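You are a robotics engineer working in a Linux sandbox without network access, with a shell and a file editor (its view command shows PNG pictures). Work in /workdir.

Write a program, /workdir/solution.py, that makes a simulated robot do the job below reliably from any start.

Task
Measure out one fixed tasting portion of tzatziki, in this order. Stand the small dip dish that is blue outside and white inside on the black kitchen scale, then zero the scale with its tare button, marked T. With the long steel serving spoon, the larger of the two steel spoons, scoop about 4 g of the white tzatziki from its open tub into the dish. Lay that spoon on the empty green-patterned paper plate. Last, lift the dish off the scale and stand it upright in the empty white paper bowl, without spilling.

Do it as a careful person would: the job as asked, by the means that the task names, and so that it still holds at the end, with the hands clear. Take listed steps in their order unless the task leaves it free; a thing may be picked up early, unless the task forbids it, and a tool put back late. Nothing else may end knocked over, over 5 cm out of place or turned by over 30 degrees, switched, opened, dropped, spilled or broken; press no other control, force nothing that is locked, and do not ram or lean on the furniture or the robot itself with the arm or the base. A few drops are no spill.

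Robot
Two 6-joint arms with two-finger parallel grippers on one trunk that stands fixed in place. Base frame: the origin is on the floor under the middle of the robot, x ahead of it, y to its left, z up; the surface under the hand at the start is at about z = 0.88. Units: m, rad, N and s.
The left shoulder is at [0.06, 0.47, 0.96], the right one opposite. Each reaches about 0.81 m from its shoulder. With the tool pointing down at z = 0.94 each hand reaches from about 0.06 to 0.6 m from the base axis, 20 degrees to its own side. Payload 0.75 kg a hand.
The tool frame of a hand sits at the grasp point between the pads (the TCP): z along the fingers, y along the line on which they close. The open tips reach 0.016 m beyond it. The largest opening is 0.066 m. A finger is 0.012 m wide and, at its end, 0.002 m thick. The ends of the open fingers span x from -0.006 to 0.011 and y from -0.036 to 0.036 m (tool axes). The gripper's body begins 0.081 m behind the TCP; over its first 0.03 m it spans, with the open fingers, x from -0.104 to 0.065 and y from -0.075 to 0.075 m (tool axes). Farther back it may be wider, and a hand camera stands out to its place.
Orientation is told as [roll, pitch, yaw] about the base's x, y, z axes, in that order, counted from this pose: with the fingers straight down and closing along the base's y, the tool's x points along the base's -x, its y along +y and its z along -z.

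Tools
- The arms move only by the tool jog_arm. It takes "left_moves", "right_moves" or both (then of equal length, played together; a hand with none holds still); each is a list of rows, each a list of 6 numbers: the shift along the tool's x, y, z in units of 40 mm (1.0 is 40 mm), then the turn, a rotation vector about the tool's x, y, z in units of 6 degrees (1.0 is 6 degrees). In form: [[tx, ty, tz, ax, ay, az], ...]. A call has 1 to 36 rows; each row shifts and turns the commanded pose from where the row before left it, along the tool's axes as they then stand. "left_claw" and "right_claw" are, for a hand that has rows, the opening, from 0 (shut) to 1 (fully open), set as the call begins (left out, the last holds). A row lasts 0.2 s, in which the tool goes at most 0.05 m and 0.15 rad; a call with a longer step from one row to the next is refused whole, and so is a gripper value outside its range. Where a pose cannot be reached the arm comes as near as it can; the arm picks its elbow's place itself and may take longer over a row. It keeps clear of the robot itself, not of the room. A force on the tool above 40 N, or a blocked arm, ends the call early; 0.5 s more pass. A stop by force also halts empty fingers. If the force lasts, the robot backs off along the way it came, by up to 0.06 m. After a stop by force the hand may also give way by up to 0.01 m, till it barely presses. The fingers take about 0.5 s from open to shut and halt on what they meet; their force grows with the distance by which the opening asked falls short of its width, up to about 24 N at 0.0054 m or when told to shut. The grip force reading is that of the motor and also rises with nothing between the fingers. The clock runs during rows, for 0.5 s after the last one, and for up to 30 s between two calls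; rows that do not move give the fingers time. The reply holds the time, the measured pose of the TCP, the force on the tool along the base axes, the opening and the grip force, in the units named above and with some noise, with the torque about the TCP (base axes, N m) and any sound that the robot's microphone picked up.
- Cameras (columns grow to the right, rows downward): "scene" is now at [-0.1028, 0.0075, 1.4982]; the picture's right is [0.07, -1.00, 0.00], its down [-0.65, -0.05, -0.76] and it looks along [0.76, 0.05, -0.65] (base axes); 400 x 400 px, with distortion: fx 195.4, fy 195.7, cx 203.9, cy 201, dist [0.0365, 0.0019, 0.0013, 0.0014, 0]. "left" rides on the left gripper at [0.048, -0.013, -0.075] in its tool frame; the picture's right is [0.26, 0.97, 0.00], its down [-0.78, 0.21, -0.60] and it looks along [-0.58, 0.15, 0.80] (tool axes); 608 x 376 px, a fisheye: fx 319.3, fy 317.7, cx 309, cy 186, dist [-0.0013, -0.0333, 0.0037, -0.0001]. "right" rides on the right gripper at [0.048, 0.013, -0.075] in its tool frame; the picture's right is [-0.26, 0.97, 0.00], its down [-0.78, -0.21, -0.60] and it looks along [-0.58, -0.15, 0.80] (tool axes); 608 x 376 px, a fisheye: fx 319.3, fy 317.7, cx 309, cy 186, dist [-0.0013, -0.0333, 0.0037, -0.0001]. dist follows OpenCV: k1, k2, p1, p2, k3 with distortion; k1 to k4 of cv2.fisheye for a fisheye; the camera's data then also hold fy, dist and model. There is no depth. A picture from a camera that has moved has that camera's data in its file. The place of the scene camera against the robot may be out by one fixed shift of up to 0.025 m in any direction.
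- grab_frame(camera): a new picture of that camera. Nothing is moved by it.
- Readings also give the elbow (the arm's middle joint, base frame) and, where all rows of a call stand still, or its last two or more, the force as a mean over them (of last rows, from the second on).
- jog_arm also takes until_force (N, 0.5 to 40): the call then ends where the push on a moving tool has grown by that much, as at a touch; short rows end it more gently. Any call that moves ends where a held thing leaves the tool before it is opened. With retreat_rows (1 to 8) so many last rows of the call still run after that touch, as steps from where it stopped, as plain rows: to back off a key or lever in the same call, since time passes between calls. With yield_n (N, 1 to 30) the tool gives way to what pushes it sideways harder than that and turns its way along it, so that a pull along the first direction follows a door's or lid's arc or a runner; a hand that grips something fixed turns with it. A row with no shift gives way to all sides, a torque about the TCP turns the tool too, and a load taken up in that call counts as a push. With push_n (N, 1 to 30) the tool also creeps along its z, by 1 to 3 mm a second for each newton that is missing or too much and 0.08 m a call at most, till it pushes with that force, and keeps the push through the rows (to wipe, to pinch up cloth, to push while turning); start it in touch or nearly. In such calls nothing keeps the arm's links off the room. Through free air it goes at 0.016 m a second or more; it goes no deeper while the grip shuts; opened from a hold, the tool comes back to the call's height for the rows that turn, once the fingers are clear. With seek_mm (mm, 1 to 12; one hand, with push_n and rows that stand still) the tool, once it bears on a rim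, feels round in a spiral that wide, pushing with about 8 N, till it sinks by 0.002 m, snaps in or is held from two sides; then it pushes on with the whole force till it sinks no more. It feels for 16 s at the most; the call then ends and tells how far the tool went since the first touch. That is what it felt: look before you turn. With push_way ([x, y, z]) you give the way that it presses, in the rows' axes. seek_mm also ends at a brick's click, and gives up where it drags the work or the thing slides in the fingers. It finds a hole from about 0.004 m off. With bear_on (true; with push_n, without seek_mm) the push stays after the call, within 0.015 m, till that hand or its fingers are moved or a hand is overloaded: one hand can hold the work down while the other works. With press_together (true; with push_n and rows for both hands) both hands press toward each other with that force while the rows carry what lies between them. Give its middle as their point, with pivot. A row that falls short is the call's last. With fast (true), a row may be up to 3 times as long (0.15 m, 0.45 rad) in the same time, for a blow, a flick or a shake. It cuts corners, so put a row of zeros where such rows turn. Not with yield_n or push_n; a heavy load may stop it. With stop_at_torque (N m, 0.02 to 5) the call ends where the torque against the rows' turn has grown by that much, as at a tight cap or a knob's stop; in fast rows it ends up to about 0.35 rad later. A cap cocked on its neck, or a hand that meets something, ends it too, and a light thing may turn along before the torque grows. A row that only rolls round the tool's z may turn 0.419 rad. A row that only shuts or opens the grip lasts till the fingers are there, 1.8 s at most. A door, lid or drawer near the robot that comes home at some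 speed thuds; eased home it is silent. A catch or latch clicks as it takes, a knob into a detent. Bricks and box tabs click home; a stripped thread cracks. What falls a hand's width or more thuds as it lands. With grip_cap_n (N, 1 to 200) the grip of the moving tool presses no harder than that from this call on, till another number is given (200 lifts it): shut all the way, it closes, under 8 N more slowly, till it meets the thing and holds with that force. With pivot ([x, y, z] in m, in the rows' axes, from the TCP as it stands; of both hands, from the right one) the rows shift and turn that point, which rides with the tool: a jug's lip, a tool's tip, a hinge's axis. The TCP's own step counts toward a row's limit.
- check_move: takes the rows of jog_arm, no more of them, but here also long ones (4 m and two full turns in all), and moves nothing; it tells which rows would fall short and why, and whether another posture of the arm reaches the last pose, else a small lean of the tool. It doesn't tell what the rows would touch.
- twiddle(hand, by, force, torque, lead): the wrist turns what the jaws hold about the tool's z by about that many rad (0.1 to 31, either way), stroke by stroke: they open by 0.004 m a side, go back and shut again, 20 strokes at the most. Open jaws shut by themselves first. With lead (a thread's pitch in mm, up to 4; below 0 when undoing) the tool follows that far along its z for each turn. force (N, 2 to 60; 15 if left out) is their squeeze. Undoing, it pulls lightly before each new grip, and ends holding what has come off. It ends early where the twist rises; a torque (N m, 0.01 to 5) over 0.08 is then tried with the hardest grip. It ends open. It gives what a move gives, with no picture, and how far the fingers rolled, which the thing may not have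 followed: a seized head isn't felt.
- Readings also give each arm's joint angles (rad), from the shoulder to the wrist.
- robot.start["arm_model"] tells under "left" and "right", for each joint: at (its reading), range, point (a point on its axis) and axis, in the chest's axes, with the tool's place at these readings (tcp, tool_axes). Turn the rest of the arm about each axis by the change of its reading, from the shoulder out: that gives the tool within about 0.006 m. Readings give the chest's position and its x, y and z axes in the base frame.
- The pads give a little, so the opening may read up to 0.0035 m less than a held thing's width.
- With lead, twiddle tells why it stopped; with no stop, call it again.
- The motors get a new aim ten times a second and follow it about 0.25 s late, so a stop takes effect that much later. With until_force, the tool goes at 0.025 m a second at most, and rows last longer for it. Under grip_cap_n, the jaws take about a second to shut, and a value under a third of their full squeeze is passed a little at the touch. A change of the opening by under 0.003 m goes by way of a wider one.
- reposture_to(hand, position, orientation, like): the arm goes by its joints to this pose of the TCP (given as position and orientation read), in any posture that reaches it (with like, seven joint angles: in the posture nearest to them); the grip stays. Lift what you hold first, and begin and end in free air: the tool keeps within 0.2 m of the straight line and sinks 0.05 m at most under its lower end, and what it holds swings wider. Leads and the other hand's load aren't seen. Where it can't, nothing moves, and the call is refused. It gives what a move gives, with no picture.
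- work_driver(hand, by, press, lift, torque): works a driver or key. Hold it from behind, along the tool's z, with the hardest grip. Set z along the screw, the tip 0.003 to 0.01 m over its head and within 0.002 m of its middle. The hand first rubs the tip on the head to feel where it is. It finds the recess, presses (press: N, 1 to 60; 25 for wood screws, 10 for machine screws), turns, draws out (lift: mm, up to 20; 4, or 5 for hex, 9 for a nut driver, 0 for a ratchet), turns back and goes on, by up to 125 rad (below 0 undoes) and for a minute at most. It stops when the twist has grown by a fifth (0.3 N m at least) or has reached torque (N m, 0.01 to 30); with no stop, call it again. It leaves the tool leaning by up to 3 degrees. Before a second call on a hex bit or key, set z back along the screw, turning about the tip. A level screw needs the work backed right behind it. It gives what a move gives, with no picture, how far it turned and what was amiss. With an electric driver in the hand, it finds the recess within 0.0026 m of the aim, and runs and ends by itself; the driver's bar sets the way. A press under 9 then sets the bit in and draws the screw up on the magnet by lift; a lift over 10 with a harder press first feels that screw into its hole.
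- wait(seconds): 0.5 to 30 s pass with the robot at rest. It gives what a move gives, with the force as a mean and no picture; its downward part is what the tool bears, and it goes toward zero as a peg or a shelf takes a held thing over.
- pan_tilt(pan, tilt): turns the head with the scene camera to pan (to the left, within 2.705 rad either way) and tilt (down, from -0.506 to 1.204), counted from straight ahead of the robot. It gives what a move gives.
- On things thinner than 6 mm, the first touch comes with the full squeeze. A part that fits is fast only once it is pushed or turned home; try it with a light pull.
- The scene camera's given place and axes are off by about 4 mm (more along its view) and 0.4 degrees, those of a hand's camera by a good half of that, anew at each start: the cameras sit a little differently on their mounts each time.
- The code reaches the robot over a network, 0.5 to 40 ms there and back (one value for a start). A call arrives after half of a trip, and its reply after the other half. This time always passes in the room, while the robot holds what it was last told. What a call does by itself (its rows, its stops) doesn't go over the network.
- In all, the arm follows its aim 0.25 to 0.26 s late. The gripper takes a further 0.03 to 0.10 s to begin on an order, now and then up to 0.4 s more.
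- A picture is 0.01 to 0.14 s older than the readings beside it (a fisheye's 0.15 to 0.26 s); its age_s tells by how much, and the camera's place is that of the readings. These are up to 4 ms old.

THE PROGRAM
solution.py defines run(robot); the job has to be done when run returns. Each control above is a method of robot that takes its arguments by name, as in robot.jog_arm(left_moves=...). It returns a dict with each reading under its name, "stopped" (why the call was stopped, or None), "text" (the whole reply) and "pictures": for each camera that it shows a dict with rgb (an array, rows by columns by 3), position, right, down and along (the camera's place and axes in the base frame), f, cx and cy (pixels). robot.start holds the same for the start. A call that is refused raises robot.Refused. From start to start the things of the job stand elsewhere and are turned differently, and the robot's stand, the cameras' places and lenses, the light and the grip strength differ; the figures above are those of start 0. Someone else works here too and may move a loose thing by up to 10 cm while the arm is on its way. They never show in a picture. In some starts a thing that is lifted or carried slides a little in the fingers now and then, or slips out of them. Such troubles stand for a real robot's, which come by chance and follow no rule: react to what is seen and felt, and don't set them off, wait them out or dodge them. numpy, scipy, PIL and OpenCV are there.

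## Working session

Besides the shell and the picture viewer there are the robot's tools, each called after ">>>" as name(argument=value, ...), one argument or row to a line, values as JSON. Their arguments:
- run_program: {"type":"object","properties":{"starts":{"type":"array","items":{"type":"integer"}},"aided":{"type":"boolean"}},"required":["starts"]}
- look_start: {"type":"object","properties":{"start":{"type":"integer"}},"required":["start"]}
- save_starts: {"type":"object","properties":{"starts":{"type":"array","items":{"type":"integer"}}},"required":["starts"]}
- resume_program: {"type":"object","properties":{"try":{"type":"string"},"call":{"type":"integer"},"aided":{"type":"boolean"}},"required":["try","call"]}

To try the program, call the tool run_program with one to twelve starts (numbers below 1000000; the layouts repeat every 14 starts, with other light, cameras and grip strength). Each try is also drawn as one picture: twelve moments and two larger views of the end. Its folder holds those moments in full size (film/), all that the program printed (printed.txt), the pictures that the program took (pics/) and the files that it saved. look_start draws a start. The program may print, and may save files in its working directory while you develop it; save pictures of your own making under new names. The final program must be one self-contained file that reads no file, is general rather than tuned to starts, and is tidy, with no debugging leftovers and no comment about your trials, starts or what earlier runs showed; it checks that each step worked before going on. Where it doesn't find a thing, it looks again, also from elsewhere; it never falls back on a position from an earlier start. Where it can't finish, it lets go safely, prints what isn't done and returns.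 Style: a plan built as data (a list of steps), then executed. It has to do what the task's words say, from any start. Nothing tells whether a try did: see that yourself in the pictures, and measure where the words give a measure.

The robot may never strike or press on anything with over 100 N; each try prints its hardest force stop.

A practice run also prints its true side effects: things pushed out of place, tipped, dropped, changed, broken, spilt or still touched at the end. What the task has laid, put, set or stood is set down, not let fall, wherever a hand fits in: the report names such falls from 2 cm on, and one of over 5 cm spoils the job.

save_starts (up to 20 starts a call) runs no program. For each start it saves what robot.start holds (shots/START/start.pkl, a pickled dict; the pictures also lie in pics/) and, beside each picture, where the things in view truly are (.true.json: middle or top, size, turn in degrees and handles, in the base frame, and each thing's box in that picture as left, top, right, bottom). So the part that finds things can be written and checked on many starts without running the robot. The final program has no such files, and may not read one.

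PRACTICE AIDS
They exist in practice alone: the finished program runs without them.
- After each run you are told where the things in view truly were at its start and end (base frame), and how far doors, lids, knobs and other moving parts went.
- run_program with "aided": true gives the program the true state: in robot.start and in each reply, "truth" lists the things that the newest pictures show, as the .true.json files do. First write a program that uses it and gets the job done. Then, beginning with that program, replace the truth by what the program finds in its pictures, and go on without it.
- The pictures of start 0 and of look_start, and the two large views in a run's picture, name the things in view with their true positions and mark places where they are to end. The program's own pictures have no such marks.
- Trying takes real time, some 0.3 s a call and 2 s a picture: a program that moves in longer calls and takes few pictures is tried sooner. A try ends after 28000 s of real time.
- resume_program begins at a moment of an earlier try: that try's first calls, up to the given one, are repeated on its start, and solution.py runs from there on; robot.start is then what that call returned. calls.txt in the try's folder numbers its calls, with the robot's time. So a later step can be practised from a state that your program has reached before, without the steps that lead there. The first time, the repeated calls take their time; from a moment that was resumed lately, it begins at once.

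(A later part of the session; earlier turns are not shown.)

```bash
cd /workdir/dev && sed -n 420,560p src/g_job.py; cat src/f_body.py
```

```text
            return False
        self.move_tip(self.tip_over(name, yaw, pitch, beyond, height), speed=0.05, within=0.004)
        return True

    def go_over(self, name, pitches, beyond, height):
        """Takes the spoon to above the tub or the dish at the first of the pitches; gives a heading fit for all."""
        for _ in range(4):
            yaw = self.spoon_heading(name, pitches, -20)
            if self.hover(name, yaw, pitches[0], beyond, height):
                return yaw
        raise Trouble(f"the {name} doesn't stay in place")

    def scoop(self, depth):
        """Dips the spoon's tip to this height above the table, its neck clear of the tub's rim, and draws it out."""
        pitch = np.degrees(np.arcsin((0.076 - depth) / 0.1))
        yaw = self.go_over("tub", (pitch, LEVEL), 0.034, 0.08)
        self.move_tip(self.tip_over("tub", yaw, pitch, 0.034, 0.056), speed=0.03, within=0.004)
        if "tub" not in self.look_at_spoon():
            del self.world.local["tub"]
            raise Trouble("the tub isn't under the spoon")
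        self.move_tip(self.tip_over("tub", yaw, pitch, 0.034, depth), speed=0.025, within=0.006)
        self.body.wait(1)
        self.spoon_laden = True
        self.move_tip(self.tip_over("tub", yaw, 23, 0.03, depth + 0.046), speed=0.15)

    def drain(self, pitch):
        """Rocks the spoon over the tub, so that all runs off that it doesn't hold at this pitch."""
        yaw = bearing(self.world.pose("spoon")[:3, 0])
        low, high = (self.tip_over("tub", yaw, angle, 0.02, 0.075) for angle in (pitch - 4, pitch))
        self.move_tip(*[high, high, high, low] * 3, speed=0.12)
        self.move_tip(self.tip_over("tub", yaw, LEVEL, 0.025, 0.085), speed=0.08)

    def pour(self, pitch, stride, grams):
        """Tips the spoon over the dish in short strokes, each steeper, till the display shows so many grams."""
        yaw = self.go_over("dish", (LEVEL, 38), 0.012, 0.072)
        steepest, shown = self.steepest("dish", yaw, 48), 0
        while shown < grams and pitch < steepest + 3:
            low, high = (self.tip_over("dish", yaw, min(pitch, steepest) - back, 0.012, 0.068) for back in (7, 0))
            self.move_tip(high, high, high, low, speed=0.11)
            shown = max(shown, self.glance() or 0)
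            pitch += stride if shown == 0 or shown == grams - 1 > 2 else stride / 2
        self.move_tip(self.tip_over("dish", yaw, LEVEL, 0.02, 0.08))
        return shown >= grams

    def measure_out(self, wanted):
        """Gives the dish nearly all from a full spoon, and the last gram from a nearly empty one."""
        self.take_spoon()
        self.locate("tub")
        self.watch_display()
        depth, grams, enough_left = 0.029, -1, False
        for _ in range(7):
            if self.spoon_laden:
                self.go_over("tub", (LEVEL, 35), 0.025, 0.085)
                self.body.wait(1)
            before, grams = grams, self.weigh()
            if grams >= wanted:
                return
            if not enough_left:
                depth = max(0.017, depth - 0.004 * (grams == before))
                self.scoop(depth)
            pitch = 24 if grams < wanted - 1 else 32
            self.drain(pitch)
            enough_left = self.pour(pitch, 1.5, max(wanted - 1, grams + 1))
        raise Trouble(f"the dish holds less than {wanted} g")

    def empty_spoon(self):
        if not self.world.parent["spoon"] or not self.spoon_laden:
            return
        yaw = self.go_over("tub", (LEVEL, 52), 0.025, 0.085)
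        steepest = self.steepest("tub", yaw, 62)
        low, high = (self.tip_over("tub", yaw, angle, 0.003, 0.072) for angle in (steepest - 5, steepest))
        self.move_tip(self.tip_over("tub", yaw, 35, 0.012, 0.078), high, speed=0.08)
        self.move_tip(*[low, high, high, high] * 2, speed=0.1)
        self.move_tip(self.tip_over("tub", yaw, 35, 0.012, 0.082), self.tip_over("tub", yaw, LEVEL, 0.025, 0.09), speed=0.08)
        self.spoon_laden = False

    # ---- when something goes wrong

    def recover(self):
        """Notes what has left the fingers, stands a held dish back, and takes the free hands away."""
        body, world = self.body, self.world
        body.wait(1)
        for name in HELD_WIDTH:
            if world.parent.get(name) and not self.grips(world.parent[name], name):
                world.stand(name, world.pose(name), TABLE, 0.01)
                world.stand(name, world.pose(name), self.floor_of(name), 0.01)
        if world.parent.get("dish"):
            self.carry_dish(self.lifted_from["dish"])
            self.set_dish_down(self.lifted_from["dish"])
        for hand in self.free_hands():
            if world.position(hand)[2] < TABLE + 0.08:
                body.set_claw(hand, max(0.4, min(1, world.opening[hand] / FULL_OPENING)))
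                body.move(hand, world.pose(hand) @ pose(position=(0, 0, -0.05)), speed=0.05)
        self.rest()

    def put_spoon_back(self):
        if self.world.parent.get("spoon"):
            here, place = self.world.pose("spoon") @ SPOON_TIP, self.lifted_from["spoon"]
            above = heading(bearing(place[:3, 0]), LEVEL, carry(place, SPOON_TIP[:3, 3]))
            self.move_tip(*(pose(frame[:3, :3], [*frame[:2, 3], TABLE + CARRYING_HEIGHT]) for frame in (here, above)))
            self.set_spoon_down(place, 22)

    def attempt(self, title, action, *arguments, tries=4):
        """Does a step, anew if it goes wrong; tells whether it worked."""
        for _ in range(tries):
            try:
                action(self, *arguments)
                return True
            except Trouble as trouble:
                print(f"Trying to {title}: {trouble}.")
            if action is not Job.recover:
                self.attempt("free the hands", Job.recover, tries=2)
        return False


PLAN = [
    ("find the things", Job.survey),
    ("stand the dish on the scale", Job.move_dish, "scale"),
    ("zero the scale", Job.tare),
    ("scoop 4 g of tzatziki into the dish", Job.measure_out, 4),
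    ("give what is left on the spoon back to the tub", Job.empty_spoon),
    ("lay the spoon on the plate", Job.lay_spoon),
    ("stand the dish in the bowl", Job.move_dish, "bowl"),
    ("take the hands away", Job.rest),
]
GIVING_UP = [
    ("give what is left on the spoon back to the tub", Job.empty_spoon),
    ("put the spoon back", Job.put_spoon_back),
    ("take the hands away", Job.rest),
]


def run(robot):
    job = Job(robot)
    for number, step in enumerate(PLAN):
        if not job.attempt(*step):
            for last_step in GIVING_UP:
                job.attempt(*last_step, tries=2)
            print("Not done: " + "; ".join(title for title, *_ in PLAN[number:]) + ".")
            return


# ---------------------------------------------------------------- moving and looking

ROW_TIME = 0.2


def rows_between(start, end):
    twist = twist_between(start, end)
    count = int(max(np.linalg.norm(twist[:3]) / 0.14, np.linalg.norm(twist[3:]) / 0.047)) + 1
    rows = []
    for i in range(count):
        axes = nudged(start, twist * i / count)[:3, :3]
        rows.append((np.r_[twist[3:] @ axes / 0.04, np.degrees(twist[:3] @ axes) / 6] / count).tolist())
    return rows


class Body:
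    """The robot, moved to true poses in spite of its joints' friction and reading errors."""

    FRICTION = np.radians([0.12, 0.85, 0.3, 0.2, 0.2, 0.12])

    def __init__(self, robot):
        self.robot, self.world = robot, World(robot.start)
        self.aim, self.lag, self.side = {}, {}, {}
        self.finger_looks = dict.fromkeys(HANDS, 0)
        for hand in HANDS:
            self.restart_aim(hand)

    def restart_aim(self, hand):
        self.aim[hand] = self.world.chains[hand].forward(self.world.joints[hand])[0]
        self.lag[hand], self.side[hand] = np.zeros(6), np.zeros(6)

    def order(self, hand, control, /, **arguments):
        try:
            reply = control(**arguments)
            self.world.read(reply)
            stopped = reply["stopped"]
            if "out of reach" in reply["text"]:
                self.restart_aim(hand)
        except self.robot.Refused as refusal:
            stopped = str(refusal)
        if stopped:
            self.restart_aim(hand)
            raise Trouble(f"the {hand} arm didn't finish its move ({stopped})")

    def play(self, hand, rows, **options):
        chain = self.world.chains[hand]
        for first in range(0, len(rows), 36):
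            self.order(hand, self.robot.jog_arm, **{f"{hand}_moves": rows[first:first + 36]}, **options)
        aimed = chain.solve(self.aim[hand], self.world.joints[hand])
        if aimed is None:
            self.restart_aim(hand)
        else:
            self.lag[hand] = aimed - self.world.joints[hand]

    def glide(self, hand, goals, grip, speed):
        """Takes the frame that has the pose grip in the tool through the goals, in straight lines."""
        chain, error = self.world.chains[hand], self.world.joint_error(hand)
        joints, here = self.world.joints[hand] + error, self.world.pose(hand) @ grip
        aim, side, rows = self.aim[hand], self.side[hand], []
        lever = 0.2 + np.linalg.norm(grip[:3, 3]) / 2
        for goal in goals:
            twist = twist_between(here, goal)
            count = int(max(np.linalg.norm(twist[3:]), lever * np.linalg.norm(twist[:3])) / (speed * ROW_TIME)) + 1
            for i in range(1, count + 1):
                onward = chain.solve(nudged(here, twist * i / count) @ inverse(grip), joints)
                if onward is None or np.abs(onward - joints).max() > 0.6:
                    raise Trouble(f"the {hand} arm can't reach there")
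                side, joints = np.clip(side + (onward - joints) / 0.002, -1, 1), onward
                lead = self.lag[hand] + (side - self.side[hand]) * self.FRICTION
                last, aim = aim, chain.forward(joints - error + lead)[0]
                rows += rows_between(last, aim)
            here = goal
        self.aim[hand], self.side[hand] = aim, side
        self.play(hand, rows + [[0] * 6])

    def move(self, hand, *goals, grip=np.eye(4), speed=0.15, within=0.02):
        """Glides through the goals and corrects till the last one is met."""
        self.glide(hand, goals, grip, speed)
        for _ in range(4):
            if gap(self.world.pose(hand) @ grip, goals[-1]) < within:
                return
            self.glide(hand, goals[-1:], grip, min(speed, 0.05))
        if gap(self.world.pose(hand) @ grip, goals[-1]) > within + 0.008:
            raise Trouble(f"the {hand} arm fell short")

    def swing(self, hand, goal):
        """Takes an empty hand to a pose that points down: by its joints, if the straight way fails."""
        try:
            self.move(hand, goal)
        except Trouble:
            chain, like = self.world.chains[hand], np.zeros(7)
            like[chain.used] = chain.solve(goal, chain.home)
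            self.order(hand, self.robot.reposture_to, hand=hand, position=goal[:3, 3].tolist(), orientation=[0, 0, 0],
                       like=like.tolist())
            self.restart_aim(hand)

    def set_claw(self, hand, opening):
        self.play(hand, [[0] * 6] * 4, **{f"{hand}_claw": opening})

    def open_wide(self, hand):
        if self.world.opening[hand] < FULL_OPENING - 0.002:
            self.set_claw(hand, 1)

    def wait(self, seconds):
        self.world.read(self.robot.wait(seconds=seconds))

    def strain(self, hand, tools):
        """How near the arm comes to its limits at these tool poses."""
        chain, joints, total = self.world.chains[hand], self.world.joints[hand], 0
        for tool in tools:
            joints = chain.solve(tool, joints)
            if joints is None:
                return np.inf
            points = chain.forward(joints)[1]
            reach = np.linalg.norm(points[4] - points[1])
            room = np.minimum(joints - chain.limits[0], chain.limits[1] - joints)
            excess = np.r_[(reach - 0.53) / 0.025, (0.27 - reach) / 0.04, (0.65 - joints[4]) / 0.15, (0.35 - room) / 0.12]
            total += np.sum(np.maximum(excess, 0) ** 2)
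        return total

    def reaches(self, hand, tool):
        chain = self.world.chains[hand]
        joints = chain.solve(tool, self.world.joints[hand])
        return joints is not None and np.linalg.norm(np.subtract(*chain.forward(joints)[1][[4, 1]])) < 0.585

    def within_reach(self, hand, goal, grip=np.eye(4)):
        """The goal, drawn toward the shoulder as far as the arm's length demands."""
        inward = unit((self.world.chains[hand].points[0] - goal[:3, 3]) * [1, 1, 0])
        nearer = (shifted(goal, distance * inward) for distance in np.arange(0, 0.15, 0.01))
        return next((place for place in nearer if self.reaches(hand, place @ inverse(grip))), goal)

    def easiest(self, hand, tools_at, liked, span):
        """The heading, within span degrees of the liked one, at which the arm is most at ease."""
        return min(liked + np.arange(-span, span + 1, 5.0),
                   key=lambda yaw: self.strain(hand, tools_at(yaw)) + ((yaw - liked) / 20) ** 2)

    def look(self, view, names=THINGS):
        """Takes a picture into the world; gives it and the sightings in it."""
        picture = self.world.picture(self.robot.grab_frame(camera=view)["pictures"][view], view)
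        if view in HANDS and self.finger_looks[view] < 2 and self.world.opening[view] > FULL_OPENING - 0.0005:
            self.finger_looks[view] += self.world.observe_fingers(picture, view)
        return picture, self.world.observe(picture, view, names)
```

```bash
cd /workdir/dev && cat src/c_picture.py src/d_world.py
```

```text
# ---------------------------------------------------------------- finding outlines in a picture

class Sighting:
    """A thing's pose in a camera; misfit + weights @ (twist from that pose) is white noise."""

    def __init__(self, name, frame, weights, misfit, support):
        self.name, self.frame, self.weights, self.misfit, self.support = name, frame, weights, misfit, support


class Picture:
    DIRECTIONS = 12

    def __init__(self, data):
        self.data = data
        self.rgb = cv2.GaussianBlur(np.float32(data["rgb"]), (0, 0), 0.6)
        self.white = self.rgb.min(2)
        self.height, self.width = self.white.shape
        self.free = np.zeros(self.white.shape, np.uint8)
        radius = 330 if data["model"] == "fisheye" else 1000
        cv2.circle(self.free, (round(data["cx"]), round(data["cy"])), radius, 1, -1)
        cv2.rectangle(self.free, (0, 0), (self.width - 1, self.height - 1), 0, 5)
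        level = np.log(cv2.GaussianBlur(self.white, (0, 0), 0.6) + 15)
        self.slope = np.dstack([cv2.Sobel(level, cv2.CV_32F, 1 - i, i, scale=1 / 8) for i in (0, 1)])
        self.distances = None
        self.random = np.random.default_rng(0)

    def pixels(self, points):
        """Where points given in the camera's axes show."""
        x, y, z = np.moveaxis(points, -1, 0)
        k = self.data["dist"]
        if self.data["model"] == "fisheye":
            radius = np.hypot(x, y) + 1e-9
            angle = np.arctan2(radius, z)
            s = np.minimum(angle * angle, 2)
            gain = angle * (1 + s * (k[0] + s * (k[1] + s * (k[2] + s * k[3])))) / radius
            x, y = x * gain, y * gain
        else:
            x, y = x / np.maximum(z, 0.05), y / np.maximum(z, 0.05)
            s = x * x + y * y
            gain = 1 + s * (k[0] + s * (k[1] + s * k[4]))
            x, y = (x * gain + 2 * k[2] * x * y + k[3] * (s + 2 * x * x),
                    y * gain + 2 * k[3] * x * y + k[2] * (s + 2 * y * y))
        return np.stack([self.data["f"] * x + self.data["cx"], self.data["fy"] * y + self.data["cy"]], -1)

    def cells(self, pixels):
        return (np.clip(pixels[..., 1] + 0.5, 0, self.height - 1).astype(int),
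                np.clip(pixels[..., 0] + 0.5, 0, self.width - 1).astype(int))

    @staticmethod
    def sample(image, pixels):
        grid = np.float32(pixels).reshape(len(pixels), -1, 2)
        values = cv2.remap(image, grid, None, cv2.INTER_LINEAR, borderMode=cv2.BORDER_REPLICATE)
        return values.reshape(pixels.shape[:-1] + image.shape[2:])

    def cover_fingers(self, hand, opening):
        shut, wide = FINGER_COVER
        for corners in shut + (wide - shut) * opening / FULL_OPENING:
            if hand == "right":
                corners[:, 0] = 2 * self.data["cx"] - corners[:, 0]
            cv2.fillPoly(self.free, [np.int32(corners)], 0)
            cv2.polylines(self.free, [np.int32(corners)], True, 0, 14)

    def cover_link(self, start, end, radius):
        for point in np.linspace(start, end, 12):
            distance = np.linalg.norm(point)
            if point[2] > 0.3 * distance > 0.3 * radius:
                middle = np.int32(self.pixels(point)).tolist()
                cv2.circle(self.free, middle, int(self.data["f"] * radius / distance), 0, -1)

    def in_view(self, name, frame):
        """The share of a thing's outline that the camera can see."""
        return self.free[self.cells(self.pixels(carry(frame, outline(name, frame)[0])))].mean()

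    def edge_distances(self):
        """For each direction, the distance to the nearest edge that darkens that way; then the same for either way."""
        if self.distances is None:
            gx, gy = np.moveaxis(np.int16(self.slope * 1000), -1, 0)
            edges = cv2.Canny(gx.copy(), gy.copy(), 30, 50, L2gradient=True) > 0
            rows, columns = np.nonzero(edges)
            angles = np.arctan2(-1.0 * gy[edges], -1.0 * gx[edges])
            maps = []
            for direction in np.arange(self.DIRECTIONS) * 2 * np.pi / self.DIRECTIONS:
                chosen = np.cos(angles - direction) > 0.88
                blank = np.ones(edges.shape, np.uint8)
                blank[rows[chosen], columns[chosen]] = 0
                maps.append(cv2.distanceTransform(blank, cv2.DIST_L2, 3))
            maps = np.array(maps)
            self.distances = np.vstack([maps, np.minimum(maps, np.roll(maps, self.DIRECTIONS // 2, 0))])
        return self.distances

    def scores(self, name, frame, twists, slack, dark_ground=False):
        """How well the outline meets edges within slack pixels, for each twist of the frame."""
        points, normals, tones = (part[::3] for part in outline(name, frame))
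        part_ends = -(np.cumsum([-part.count for part in SHAPES[name]]) // 3)
        arms = np.float32(np.vstack([points, points + 3e-4 * normals]) @ frame[:3, :3].T)
        result = []
        for batch in np.array_split(np.float32(twists), 1 + len(twists) // 4000):
            angle = np.linalg.norm(batch[:, None, :3], axis=2, keepdims=True) + 1e-9
            axis = batch[:, None, :3] / angle
            swung = np.cross(axis, arms)
            moved = arms + np.sin(angle) * swung + (1 - np.cos(angle)) * np.cross(axis, swung)
            on, off = np.split(self.pixels(moved + batch[:, None, 3:] + np.float32(frame[:3, 3])), 2, axis=1)
            way = np.arctan2(off[..., 1] - on[..., 1], off[..., 0] - on[..., 0]) + np.pi * (tones == DARK)
            layer = np.rint(way * self.DIRECTIONS / (2 * np.pi)).astype(int) % self.DIRECTIONS
            cells = self.cells(on)
            near = self.edge_distances()[(layer + self.DIRECTIONS * (tones == SHINY) * (not dark_ground), *cells)]
            met = np.where(self.free[cells], np.maximum(0, 1 - (near / slack) ** 2), 0.3)
            result.append(np.mean([part.mean(1) for part in np.split(met, part_ends[:-1], axis=1)], axis=0))
        return np.concatenate(result)

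    def slopes(self, frame, points):
        """Pixels moved per unit of twist, for each point."""
        base = self.pixels(carry(frame, points))
        return np.stack([self.pixels(carry(nudged(frame, step), points)) - base for step in 1e-5 * np.eye(6)], -1) / 1e-5

    def edges_near(self, name, frame, reach):
        """The outline's points, their slopes across it, their offsets to an edge, and which are seen and matched."""
        points, normals, tones = outline(name, frame)
        at = self.pixels(carry(frame, points))
        across = unit(self.pixels(carry(frame, points + 1e-4 * normals)) - at)
        steps = np.arange(-reach - 1.5, reach + 1.51, 0.5)
        values = self.sample(self.white, at[:, None] + across[:, None] * steps[:, None])
        fall = values[:, :-4] - values[:, 4:]
        fall = np.where(tones[:, None] == SHINY, np.abs(fall), fall * tones[:, None])
        peaks = (fall[:, 1:-1] >= fall[:, :-2]) & (fall[:, 1:-1] > fall[:, 2:])
        best = np.argmax(fall[:, 1:-1] * peaks * np.exp(-(steps[3:-3] / reach) ** 2), 1)
        each = np.arange(len(at))
        before, top, after = (fall[each, best + i] for i in range(3))
        offsets = steps[best + 3] + 0.25 * np.clip((after - before) / (2 * top - before - after + 1e-6), -1, 1)
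        slope = self.sample(self.slope, at + across * offsets[:, None])
        square_on = np.abs(np.sum(slope * across, 1)) > np.maximum(0.025, 0.85 * np.linalg.norm(slope, axis=1))
        seen = self.free[self.cells(at)] > 0
        matched = seen & square_on & peaks[each, best] & (top > 0)
        return np.einsum("ni,nik->nk", across, self.slopes(frame, points)), offsets, tones, seen, matched

    def fit(self, name, expected, root, guess):
        """Snaps the outline onto edges, from guess; root maps white noise to twists around the expected pose."""
        blur = np.hypot(0.35, 0.0003 * self.data["f"] / np.linalg.norm(expected[:3, 3]))
        for reach in (4, 3, 3, 2, 2):
            frame = nudged(expected, root @ guess)
            slopes, offsets, tones, seen, matched = self.edges_near(name, frame, reach * max(1, blur))
            noise = blur * np.where(tones == SHINY, 1.6, 1)
            weights = matched / noise / np.sqrt(1 + (offsets / noise / reach) ** 2) / np.sqrt(len(tones) / 20)
            rows = np.c_[0.3 * tones, slopes, -offsets] * weights[:, None]
            reduced = np.linalg.qr(np.vstack([rows, np.eye(8)[0]]), mode="r")[1:7, 1:]
            gain = reduced[:, :6] @ root
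            guess = guess - np.linalg.solve(gain.T @ gain + np.eye(6), gain.T @ reduced[:, 6] + guess)
        support = np.sum(matched & (np.abs(offsets) < 2.5 * noise)) / max(seen.sum(), 0.4 * len(seen))
        return Sighting(name, frame, reduced[:, :6], reduced[:, 6], support)

    def find(self, name, expected, covariance):
        """The best match of a thing's outline within the given uncertainty around its expected pose."""
        root = np.linalg.cholesky(covariance + 1e-12 * np.eye(6))
        points = outline(name, expected)[0]
        moves = self.slopes(expected, points).reshape(-1, 6) @ root / np.sqrt(len(points))
        _, sizes, ways = np.linalg.svd(moves, full_matrices=False)
        guesses = self.random.normal(size=(int(np.clip(8 * sizes[0] * sizes[1], 600, 5000)), 6)) * 1.3
        for slack in (10, 6, 3.5, 2):
            if slack < max(4, sizes[0]):
                merit = self.scores(name, expected, guesses @ root.T, slack) - 0.004 * np.sum(guesses ** 2, 1)
                kept = guesses[np.argsort(-merit)[:25]]
                scatter = self.random.normal(size=(600, 6)) * np.minimum(0.5, 0.35 * slack / sizes) @ ways
                guesses = np.vstack([kept, np.repeat(kept, 24, 0) + scatter])
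        return self.fit(name, expected, root, kept[0])

    def colours(self, frame, points):
        pixels = self.pixels(carry(frame, points))
        seen = self.free[self.cells(pixels)] > 0
        return self.sample(self.rgb, pixels)[seen] + 10 if seen.any() else np.full((1, 3), np.nan)

    def resembles(self, name, frame):
        """Whether the colours within and around an outline are those of the named thing."""
        points, normals, _ = outline(name, frame)
        margin = max(0.008, 4 * np.linalg.norm(frame[:3, 3]) / self.data["f"])
        around = self.colours(frame, points + margin * normals)
        ground = np.median(around, axis=0)
        for place, test, share in COLOURS[name]:
            shades = np.log((around if place is None else self.colours(frame, place)) / ground)
            if not np.mean(test(*shades.T)) >= share:
                return False
        return True


# ---------------------------------------------------------------- where everything is

class World:
    """A Kalman filter over the things' poses, the cameras' mounts and the errors of the joint readings."""

    JOINT_BIAS = np.radians([1.6, 1.3, 1.5, 2.6, 2.6, 2.8])
    JOINT_PLAY = np.radians([0.3, 0.4, 0.45, 0.6, 0.6, 0.6])
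    RESTING = spread([0.2, 0.2, 0], [0, 0, 0.0005])
    SLIDE = spread(4, 0.004)

    def __init__(self, start):
        self.chains = {hand: Chain(start["arm_model"][hand], start["chest position"]) for hand in HANDS}
        self.errors = {f"{hand} {kind}": np.zeros(6) for hand in HANDS for kind in ("bias", "play")}
        names = [*self.errors, *SHAPES, "scene camera", "left camera", "right camera"]
        self.block = {name: slice(6 * i, 6 * i + 6) for i, name in enumerate(names)}
        self.covariance = np.zeros((6 * len(names), 6 * len(names)))
        self.parent, self.local, self.joints, self.opening = {}, {}, {}, {}
        self.read(start)
        self.set_scene_camera(start["pictures"]["scene"])
        for hand in HANDS:
            self.forget(f"{hand} bias", self.JOINT_BIAS)
            self.forget(f"{hand} play", self.JOINT_PLAY)
            mount = inverse(self.pose(hand)) @ self.given_pose(start["pictures"][hand])
            self.place(f"{hand} camera", mount, spread(0.3, 0.002), hand)
            self.place(f"{hand} fingers", np.eye(4), spread(0.05, 0.0002), hand)

    @staticmethod
    def given_pose(data):
        return pose_of_axes([data["right"], data["down"], data["along"]], data["position"])

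    def set_scene_camera(self, data):
        self.place("scene camera", self.given_pose(data), spread(0.4, 0.011))

    def forget(self, name, deviations):
        block = self.block[name]
        self.covariance[block], self.covariance[:, block] = 0, 0
        self.loosen(name, deviations)

    def loosen(self, name, deviations):
        self.covariance[self.block[name], self.block[name]] += np.diag(deviations ** 2)

    def place(self, name, frame, deviations, parent=None):
        self.parent[name], self.local[name] = parent, frame
        self.forget(name, deviations)

    def stand(self, name, frame, height, within):
        """Notes that a thing rests upright near this pose, at the given height."""
        yaw = 0 if name in ROUND else 1.5 * within / 0.003
        self.place(name, pose(about("z", bearing(frame[:3, 0])), [*frame[:2, 3], height]),
                   self.RESTING + spread([0, 0, yaw], [within, within, 0]))

    def hold(self, name, hand, frame):
        """Notes that a thing has this pose in a hand's tool."""
        self.place(name, frame, np.zeros(6), hand)

    def allow_slide(self, name, deviations):
        """Allows that a held thing has turned about the pinch and slid in it."""
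        lever = np.eye(6)
        lever[3:, :3] = np.cross(np.eye(3), self.local[name][:3, 3]).T
        self.covariance[self.block[name], self.block[name]] += lever @ np.diag(deviations ** 2) @ lever.T

    def read(self, reply):
        """Takes in new readings; the play of an arm's joints is the less known the farther it has moved."""
        for hand in HANDS:
            joints = np.array(reply[f"{hand}_joint angles"])[self.chains[hand].used]
            travel = np.linalg.norm(joints - self.joints.get(hand, joints))
            if travel > 0.003:
                keep, name = np.exp(-travel / 1.2), f"{hand} play"
                self.errors[name] *= keep
                self.covariance[self.block[name]] *= keep
                self.covariance[:, self.block[name]] *= keep
                self.loosen(name, self.JOINT_PLAY * np.sqrt(1 - keep ** 2))
            self.joints[hand], self.opening[hand] = joints, reply[f"{hand}_width"]

    def joint_error(self, hand):
        return self.errors[f"{hand} bias"] + self.errors[f"{hand} play"]

    def links(self, hand):
        return self.chains[hand].forward(self.joints[hand] + self.joint_error(hand))

    def pose(self, name):
        if name in HANDS:
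            return self.links(name)[0]
        return self.pose(self.parent[name]) @ self.local[name] if name else np.eye(4)

    def position(self, name, point=(0, 0, 0)):
        return carry(self.pose(name), point)

    def motion(self, name, point):
        """The twist of a frame at a point, per unit of each error in the filter."""
        slope = np.zeros((6, len(self.covariance)))
        if name in HANDS:
            _, points, axes = self.links(name)
            for kind in ("bias", "play"):
                slope[:, self.block[f"{name} {kind}"]] = np.hstack([axes, np.cross(axes, point - points)]).T
        elif name:
            slope = self.motion(self.parent[name], point)
            axes = self.pose(self.parent[name])[:3, :3].T
            slope[:, self.block[name]] = np.block([[axes, np.cross(axes, point - self.position(name))],
                                                   [0 * axes, axes]]).T
        return slope

    def relative(self, name, base):
        """A frame's pose in another one, and its twist there per unit of each error."""
        origin, back = self.position(name), inverse(self.pose(base))
        slope = np.kron(np.eye(2), back[:3, :3]) @ (self.motion(name, origin) - self.motion(base, origin))
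        return back @ self.pose(name), slope

    def equations(self, sightings, camera):
        slopes, misfits = [], []
        for sighting in sightings:
            frame, slope = self.relative(sighting.name, camera)
            slopes.append(sighting.weights @ slope)
            misfits.append(sighting.misfit + sighting.weights @ twist_between(sighting.frame, frame))
        slopes = np.vstack(slopes)
        return slopes, np.concatenate(misfits), slopes @ self.covariance @ slopes.T + np.eye(len(slopes))

    def agreeing(self, sightings, camera):
        """Those of the sightings that fit best with each other and with what is known."""
        if not sightings:
            return []
        _, misfit, scatter = self.equations(sightings, camera)

        def merit(chosen):
            rows = np.repeat(chosen, 6)
            surprise = misfit[rows] @ np.linalg.solve(scatter[rows][:, rows], misfit[rows])
            return sum(30 * s.support for s in itertools.compress(sightings, chosen)) - surprise

        return list(itertools.compress(sightings, max(itertools.product((False, True), repeat=len(sightings)), key=merit)))

    def fuse(self, sightings, camera):
        if not sightings:
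            return
        total = np.zeros(len(self.covariance))
        for _ in range(3):
            slope, misfit, scatter = self.equations(sightings, camera)
            gain = np.linalg.solve(scatter, slope @ self.covariance).T
            step = gain @ (slope @ total - misfit) - total
            total += step
            for name in self.errors:
                self.errors[name] += step[self.block[name]]
            for name in self.local:
                self.local[name] = nudged(self.local[name], step[self.block[name]])
        self.covariance -= gain @ slope @ self.covariance
        self.covariance = (self.covariance + self.covariance.T) / 2

    def picture(self, data, view):
        """The picture, with the parts marked that the robot itself covers."""
        picture, back = Picture(data), inverse(self.pose(f"{view} camera"))
        for hand in HANDS:
            if hand == view:
                picture.cover_fingers(hand, self.opening[hand])
                continue
            tool, points, _ = self.links(hand)
            links = [(points[1], points[2], 0.04), (points[2], points[4], 0.035), (points[4], points[5], 0.04),
                     (*carry(tool, [(0, -0.05, -0.095), (0, 0.05, -0.095)]), 0.033)]
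            for y in (-self.opening[hand] / 2, self.opening[hand] / 2):
                links.append((*carry(tool, [(0, y + np.copysign(0.01, y), -0.06), (0, y, 0.005)]), 0.013))
            for start, end, radius in links:
                picture.cover_link(carry(back, start), carry(back, end), radius)
        return picture

    def sight(self, picture, name, camera):
        frame, slope = self.relative(name, camera)
        if picture.in_view(name, frame) > 0.3:
            sighting = picture.find(name, frame, slope @ self.covariance @ slope.T)
            if sighting.support > 0.55:
                return sighting
        return None

    def notice_slide(self, picture, name, camera):
        """Allows for a slide of a held thing if its outline is then met clearly better."""
        steady, covariance = self.sight(picture, name, camera), self.covariance.copy()
        self.allow_slide(name, self.SLIDE)
        slid = self.sight(picture, name, camera)
        if not slid or slid.support < max(0.68, steady.support + 0.08 if steady else 0):
            self.covariance = covariance

    def observe(self, picture, view, names):
        """Takes in a picture; gives the sightings of those things that are where they were expected."""
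        camera, found = f"{view} camera", {}
        names = [name for name in names if name in self.local and not (self.parent[name] and view == "scene")]
        for name in names:
            if self.parent[name] == view:
                self.notice_slide(picture, name, camera)
        for _ in range(2):
            sightings = [self.sight(picture, name, camera) for name in names if name not in found]
            agreeing = self.agreeing([s for s in sightings if s], camera)
            self.fuse(agreeing, camera)
            found.update({s.name: s for s in agreeing})
            if not agreeing:
                break
        return found

    def observe_fingers(self, picture, hand):
        """Corrects a hand camera's mount by the open fingers' tips; tells whether they showed clearly."""
        name, camera = f"{hand} fingers", f"{hand} camera"
        frame, slope = self.relative(name, camera)
        sighting = Picture(picture.data).find(name, frame, slope @ self.covariance @ slope.T)
        clear = self.agreeing([sighting], camera) if sighting.support > 0.85 else []
        self.fuse(clear, camera)
        return bool(clear)

    def search(self, picture, view, name, middle, reach, height=TABLE):
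        """Looks for a resting thing anywhere within reach (x, y) of middle and notes it; tells whether it shows."""
        camera = f"{view} camera"
        eye, back = self.position(camera), inverse(self.pose(camera))
        middle = np.array([*middle[:2], height])
        step = 3 * np.linalg.norm(middle - eye) / picture.data["f"]
        step = max(step, np.sqrt(reach[0] * reach[1]) / 55)
        shifts = np.array(list(itertools.product(*(np.arange(-r, r, step) for r in reach), [0])))
        if name in ROUND:
            yaws = np.radians(bearing((middle + shifts - eye).T) - bearing(middle - eye))
        else:
            turns = np.arange(-np.pi, np.pi, max(step, 0.009) / 0.09)
            yaws, shifts = np.repeat(turns, len(shifts)), np.tile(shifts, (len(turns), 1))
        twists = np.c_[yaws[:, None] * back[:3, 2], shifts @ back[:3, :3].T]
        slack = 1.2 * step * picture.data["f"] / np.linalg.norm(middle - eye)
        scores = picture.scores(name, back @ pose(position=middle), twists, slack, dark_ground=True)
        before = dict(self.local), dict(self.parent), self.covariance.copy()
        candidates, tries = [], 0
        for _ in range(150):
            best = np.argmax(scores)
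            if scores[best] < 0.4 or tries == 8:
                break
            frame = pose(turn(yaws[best] * UP), middle + shifts[best])
            scores[(np.abs(shifts - shifts[best]).max(1) < 1.5 * step) & (np.cos(yaws - yaws[best]) > 0.95)] = 0
            if picture.in_view(name, back @ frame) > 0.6 and picture.resembles(name, back @ frame):
                tries += 1
                self.stand(name, frame, height, step)
                sighting = self.sight(picture, name, camera)
                if sighting and picture.resembles(name, sighting.frame):
                    candidates.append(sighting)
        self.local, self.parent, self.covariance = before
        best = max(candidates, key=lambda s: s.support, default=None)
        if best is None or best.support < LEAST_SUPPORT[name]:
            return False
        self.stand(name, self.pose(camera) @ best.frame, height, 0.03)
        self.fuse([best], camera)
        return True
```

```bash
cd /workdir/dev && cat src/e_display.py; cat mk.py; cat x1.py; cat ih.py; cat s.sh d.sh p.sh; ls; ls /workdir
```

```text
# ---------------------------------------------------------------- the scale's display

GLYPHS = {  # strokes, in thirds of a mm from the top middle of a character's place
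    "0": [[(0, 10), (6, 12), (10, 20), (11, 29), (10, 38), (6, 46), (0, 48), (-6, 46), (-10, 38), (-11, 29),
           (-10, 20), (-6, 12), (0, 10)]],
    "1": [[(-9, 17), (1, 10), (1, 47)], [(-10, 48), (12, 48)]],
    "2": [[(-10, 18), (-7, 12), (0, 10), (7, 12), (10, 19), (7, 27), (-7, 39), (-11, 48), (12, 48)]],
    "3": [[(-10, 17), (-7, 12), (0, 10), (7, 12), (10, 19), (6, 26), (-2, 28), (7, 30), (11, 38), (7, 46), (0, 48),
           (-8, 46), (-11, 41)]],
    "4": [[(7, 48), (7, 10), (4, 10), (-13, 38), (14, 38)]],
    "5": [[(10, 10), (-8, 10), (-9, 28), (1, 24), (8, 27), (11, 36), (8, 45), (0, 48), (-8, 46), (-11, 41)]],
    "6": [[(9, 15), (6, 11), (0, 10), (-7, 14), (-10, 28), (-8, 43), (0, 48), (8, 44), (11, 36), (8, 27), (1, 25),
           (-9, 30)]],
    "7": [[(-12, 10), (11, 10), (11, 13), (2, 27), (-2, 38), (-3, 48)]],
    "8": [[(0, 28), (-7, 26), (-10, 19), (-7, 12), (0, 10), (7, 12), (10, 19), (7, 26), (0, 28), (-8, 31), (-11, 38),
           (-8, 46), (0, 48), (8, 46), (11, 38), (8, 31), (0, 28)]],
    "9": [[(-9, 43), (-6, 47), (0, 48), (7, 44), (10, 30), (8, 15), (0, 10), (-8, 14), (-11, 22), (-8, 31), (-1, 33),
           (9, 28)]],
    "g": [[(11, 21), (11, 52), (8, 60), (0, 62), (-9, 58)],
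          [(10, 27), (0, 20), (-8, 23), (-12, 34), (-8, 45), (0, 48), (10, 41)]],
}


def ink(levels, blur):
    levels = cv2.GaussianBlur(np.float32(levels), (0, 0), blur)
    return cv2.resize(levels - cv2.GaussianBlur(levels, (0, 0), 10), None, fx=0.5, fy=0.5)


def lettering(grams):
    page, digits = np.full((72, 180), 255, np.uint8), str(grams)
    left = 78 - 17.5 * len(digits)
    for i, character in enumerate(digits + "g"):
        strokes = [np.int32(2 * (np.array(stroke) + (left + 35 * i + 20 * (character == "g"), 0)))
                   for stroke in GLYPHS[character]]
        cv2.polylines(page, strokes, False, 0, 7, cv2.LINE_AA, 1)
    return ink(page, 2.5)[2:-2, 7:-7]


def read_display(picture, frame):
    """The grams shown by the scale that has this pose in the camera, or None if they aren't clear."""
    across, upward = np.meshgrid(np.linspace(30, -30, 180), np.linspace(12, -12, 72))
    pixels = picture.pixels(carry(frame, np.dstack([upward - 85.6, across, 0 * across + 17.7]) / 1000))
    if picture.free[picture.cells(pixels[:, 20:-20])].mean() < 0.9:
        return None
    levels = picture.sample(np.float32(picture.data["rgb"]).mean(2), pixels)
    shown = np.pad(ink(levels[3:-3, 6:-6], 1), ((4, 4), (0, 0)))
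    matches = [cv2.matchTemplate(shown, lettering(grams), cv2.TM_CCOEFF_NORMED).max() for grams in range(100)]
    second, best = np.argsort(matches)[-2:]
    picture.note = levels, best, matches[best], second, matches[second]
    return int(best) if matches[best] > 0.75 and matches[best] - matches[second] > 0.008 else None
import sys,glob,base64,py_compile
# usage: mk.py [final] [resume=RUN:CALL] [first=N] [last=N] [exp=file] [quiet]
a=dict((x.split('=')+[1])[:2] for x in sys.argv[1:])
s=''.join(open(f).read() for f in sorted(glob.glob('/workdir/dev/src/[a-y]_*.py')))
if 'final' in a: s=''.join(l for l in s.splitlines(True) if 'picture.note' not in l)
else:
    s+=open('/workdir/dev/zdev.py').read()
    if 'resume' in a:
        r,c=a['resume'].split(':'); s+='RESUME=%r\n'%base64.b64encode(open(f'/workdir/runs/{r}/state_{c}.pkl','rb').read())
    for k in('first','last'):
        if k in a: s+=f'{k.upper()}={a[k]}\n'
    if 'dry' in a: s+='DRY=True\n'
    if 'quiet' in a: s+='VERBOSE=False\n'
    if 'exp' in a: s+=open('/workdir/dev/'+a['exp']).read()+'\nEXPERIMENT=experiment\n'
open('/workdir/solution.py','w').write(s); py_compile.compile('/workdir/solution.py',doraise=True)
def dose_exp(job,wanted):
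    v=int(abs(job.body.robot.start['pictures']['scene']['position'][0])*1e5)%3
    job.take_spoon(); job.locate('tub'); job.watch_display(); job.scoop(.029)
    p0,dw,stride=[(24,2,.5),(24,0,.75),(28,1,.5)][v]; print('VARIANT',p0,dw,stride)
    job.drain(p0); checkpoint(job,'pour')
    yaw=job.go_over("dish",(LEVEL,38),.012,.072); st=job.steepest("dish",yaw,48); p=p0+1; shown=0; out=[]
    while shown<6 and p<st:
        lo,hi=(job.tip_over("dish",yaw,p-b,.012,.068) for b in(7,0))
        job.move_tip(*[hi]*(1+dw),lo,speed=.11); a=job.glance()
        job.move_tip(shifted(lo,.006*UP),lo,shifted(lo,.006*UP),lo,speed=.04); b=job.glance()
        out.append(f'{p:.1f}:{a}/{b}')
        if (b or 0)>shown: shown=b
        else: p+=stride
    job.move_tip(job.tip_over("dish",yaw,LEVEL,.02,.08)); job.go_over("tub",(LEVEL,35),.025,.085); job.body.wait(1)
    print('SERIES',p0,dw,stride,' '.join(out),'final',job.weigh())
PLAN=[(p[0],dose_exp,4) if 'scoop' in p[0] else p for p in PLAN]
experiment=None
from off import *
for d in sorted(glob.glob(f'/workdir/runs/{sys.argv[1]}_start*'),key=lambda d:int(d.split('start')[1])):
    if len(sys.argv)>2 and int(d.split('start')[1]) not in eval(sys.argv[2]): continue
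    L=pickle.load(open(d+'/log.pkl','rb')); w=World(load(int(d.split('start')[1])%14)); print('==',d[-11:])
    for h,c in pickle.load(open(glob.glob(d+'/state_*.pkl')[0],'rb'))['chains'].items(): w.chains[h].__dict__.update(c)
    for i,r in enumerate(L):
        w.__dict__.update(pickle.loads(r['after'])); t=r['truth'].get('serving spoon'); ts=r['truth'].get('kitchen scale')
        if ts: off=w.position('scale')-true_pose('scale',ts)[:3,3] if 'scale' in w.local else 0
        if r['view']=='left' and w.parent.get('spoon') and t:
            def f(S):
                S=pose(FLAT)@S; h=carry(S,HANDLE_END)*1000
                return 'h(%5.1f %5.1f %5.1f) yaw%5.1f pitch%5.1f'%(*h,bearing(S[:3,0]),-np.degrees(np.arcsin(S[2,0])))
            print(' L%d c%d t%.0f w%.1f'%(i,r['call'],r['time'],w.opening['left']*1000),'true',f(inverse(w.pose('left'))@shifted(true_pose('spoon',t),off)),'| est',f(w.local['spoon']),'tilt',t.get('tilt'))
#!/bin/bash
# s.sh RUNPREFIX : short digest of a batch
for d in $(ls -d /workdir/runs/$1_start* | sort -t t -k3 -n); do echo "=== $(basename $d) $(grep -E '^END' $d/printed.txt)"; grep -E "Trying|Not done|!!MOVED|SLIDE|STOPPED|Error|DISH|${2:-zzzz}" $d/printed.txt | sed -E 's/ +/ /g; s/\[ /[/g' | cut -c1-170 | head -${3:-14}; done
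#!/bin/bash
# d.sh RUNPREFIX : dosing digest
for d in $(ls -d /workdir/runs/$1_start* | sort -t t -k3 -n); do echo "$(basename $d): $(awk '/checkpoint (scoop|drain|pour|empty_spoon|lay_spoon)/{printf "%s@%s ",$3,$5} /^  display/{printf "%s ",$2} /^Trying|^Not done/{printf "<%s> ",$0}' $d/printed.txt)"; done
#!/bin/bash
# p.sh RUN [from-pattern]
grep -v '^\.\.\.' /workdir/runs/$1/printed.txt | sed -E 's/ +/ /g; s/\[ /[/g; s/ \]/]/g' | awk -v p="${2:-.}" '$0~p{f=1} f' | sed -E "s/ F\[.*//; s/dish:[0-9.]+\([^)]*\)/dish/" | cut -c1-230
d.sh
e1.py
e10.py
e11.py
e12.py
e2.py
e3.py
e4.py
e5.py
e6.py
e7.py
e8.py
e9.py
ed.py
fit.py
geo.py
ih.py
kin.py
lib0.py
lib1.py
mk.py
mk.sh
mk2.sh
off.py
p.sh
pics.py
pp.py
r1.py
r2.py
r3.py
s.sh
sheet.py
show.py
src
src_old1
t1.pkl
t1.py
t2.pkl
t2.py
t3.py
t4.py
t_tub.py
u1.py
u2.py
u3.py
u4.py
u5.py
u6.py
u7.py
u8.py
u9.py
v.py
x1.py
x_grip.py
xl.py
zdev.py
zoom.py
__pycache__
dev
pics
runs
shots
solution.py
start0
view
```

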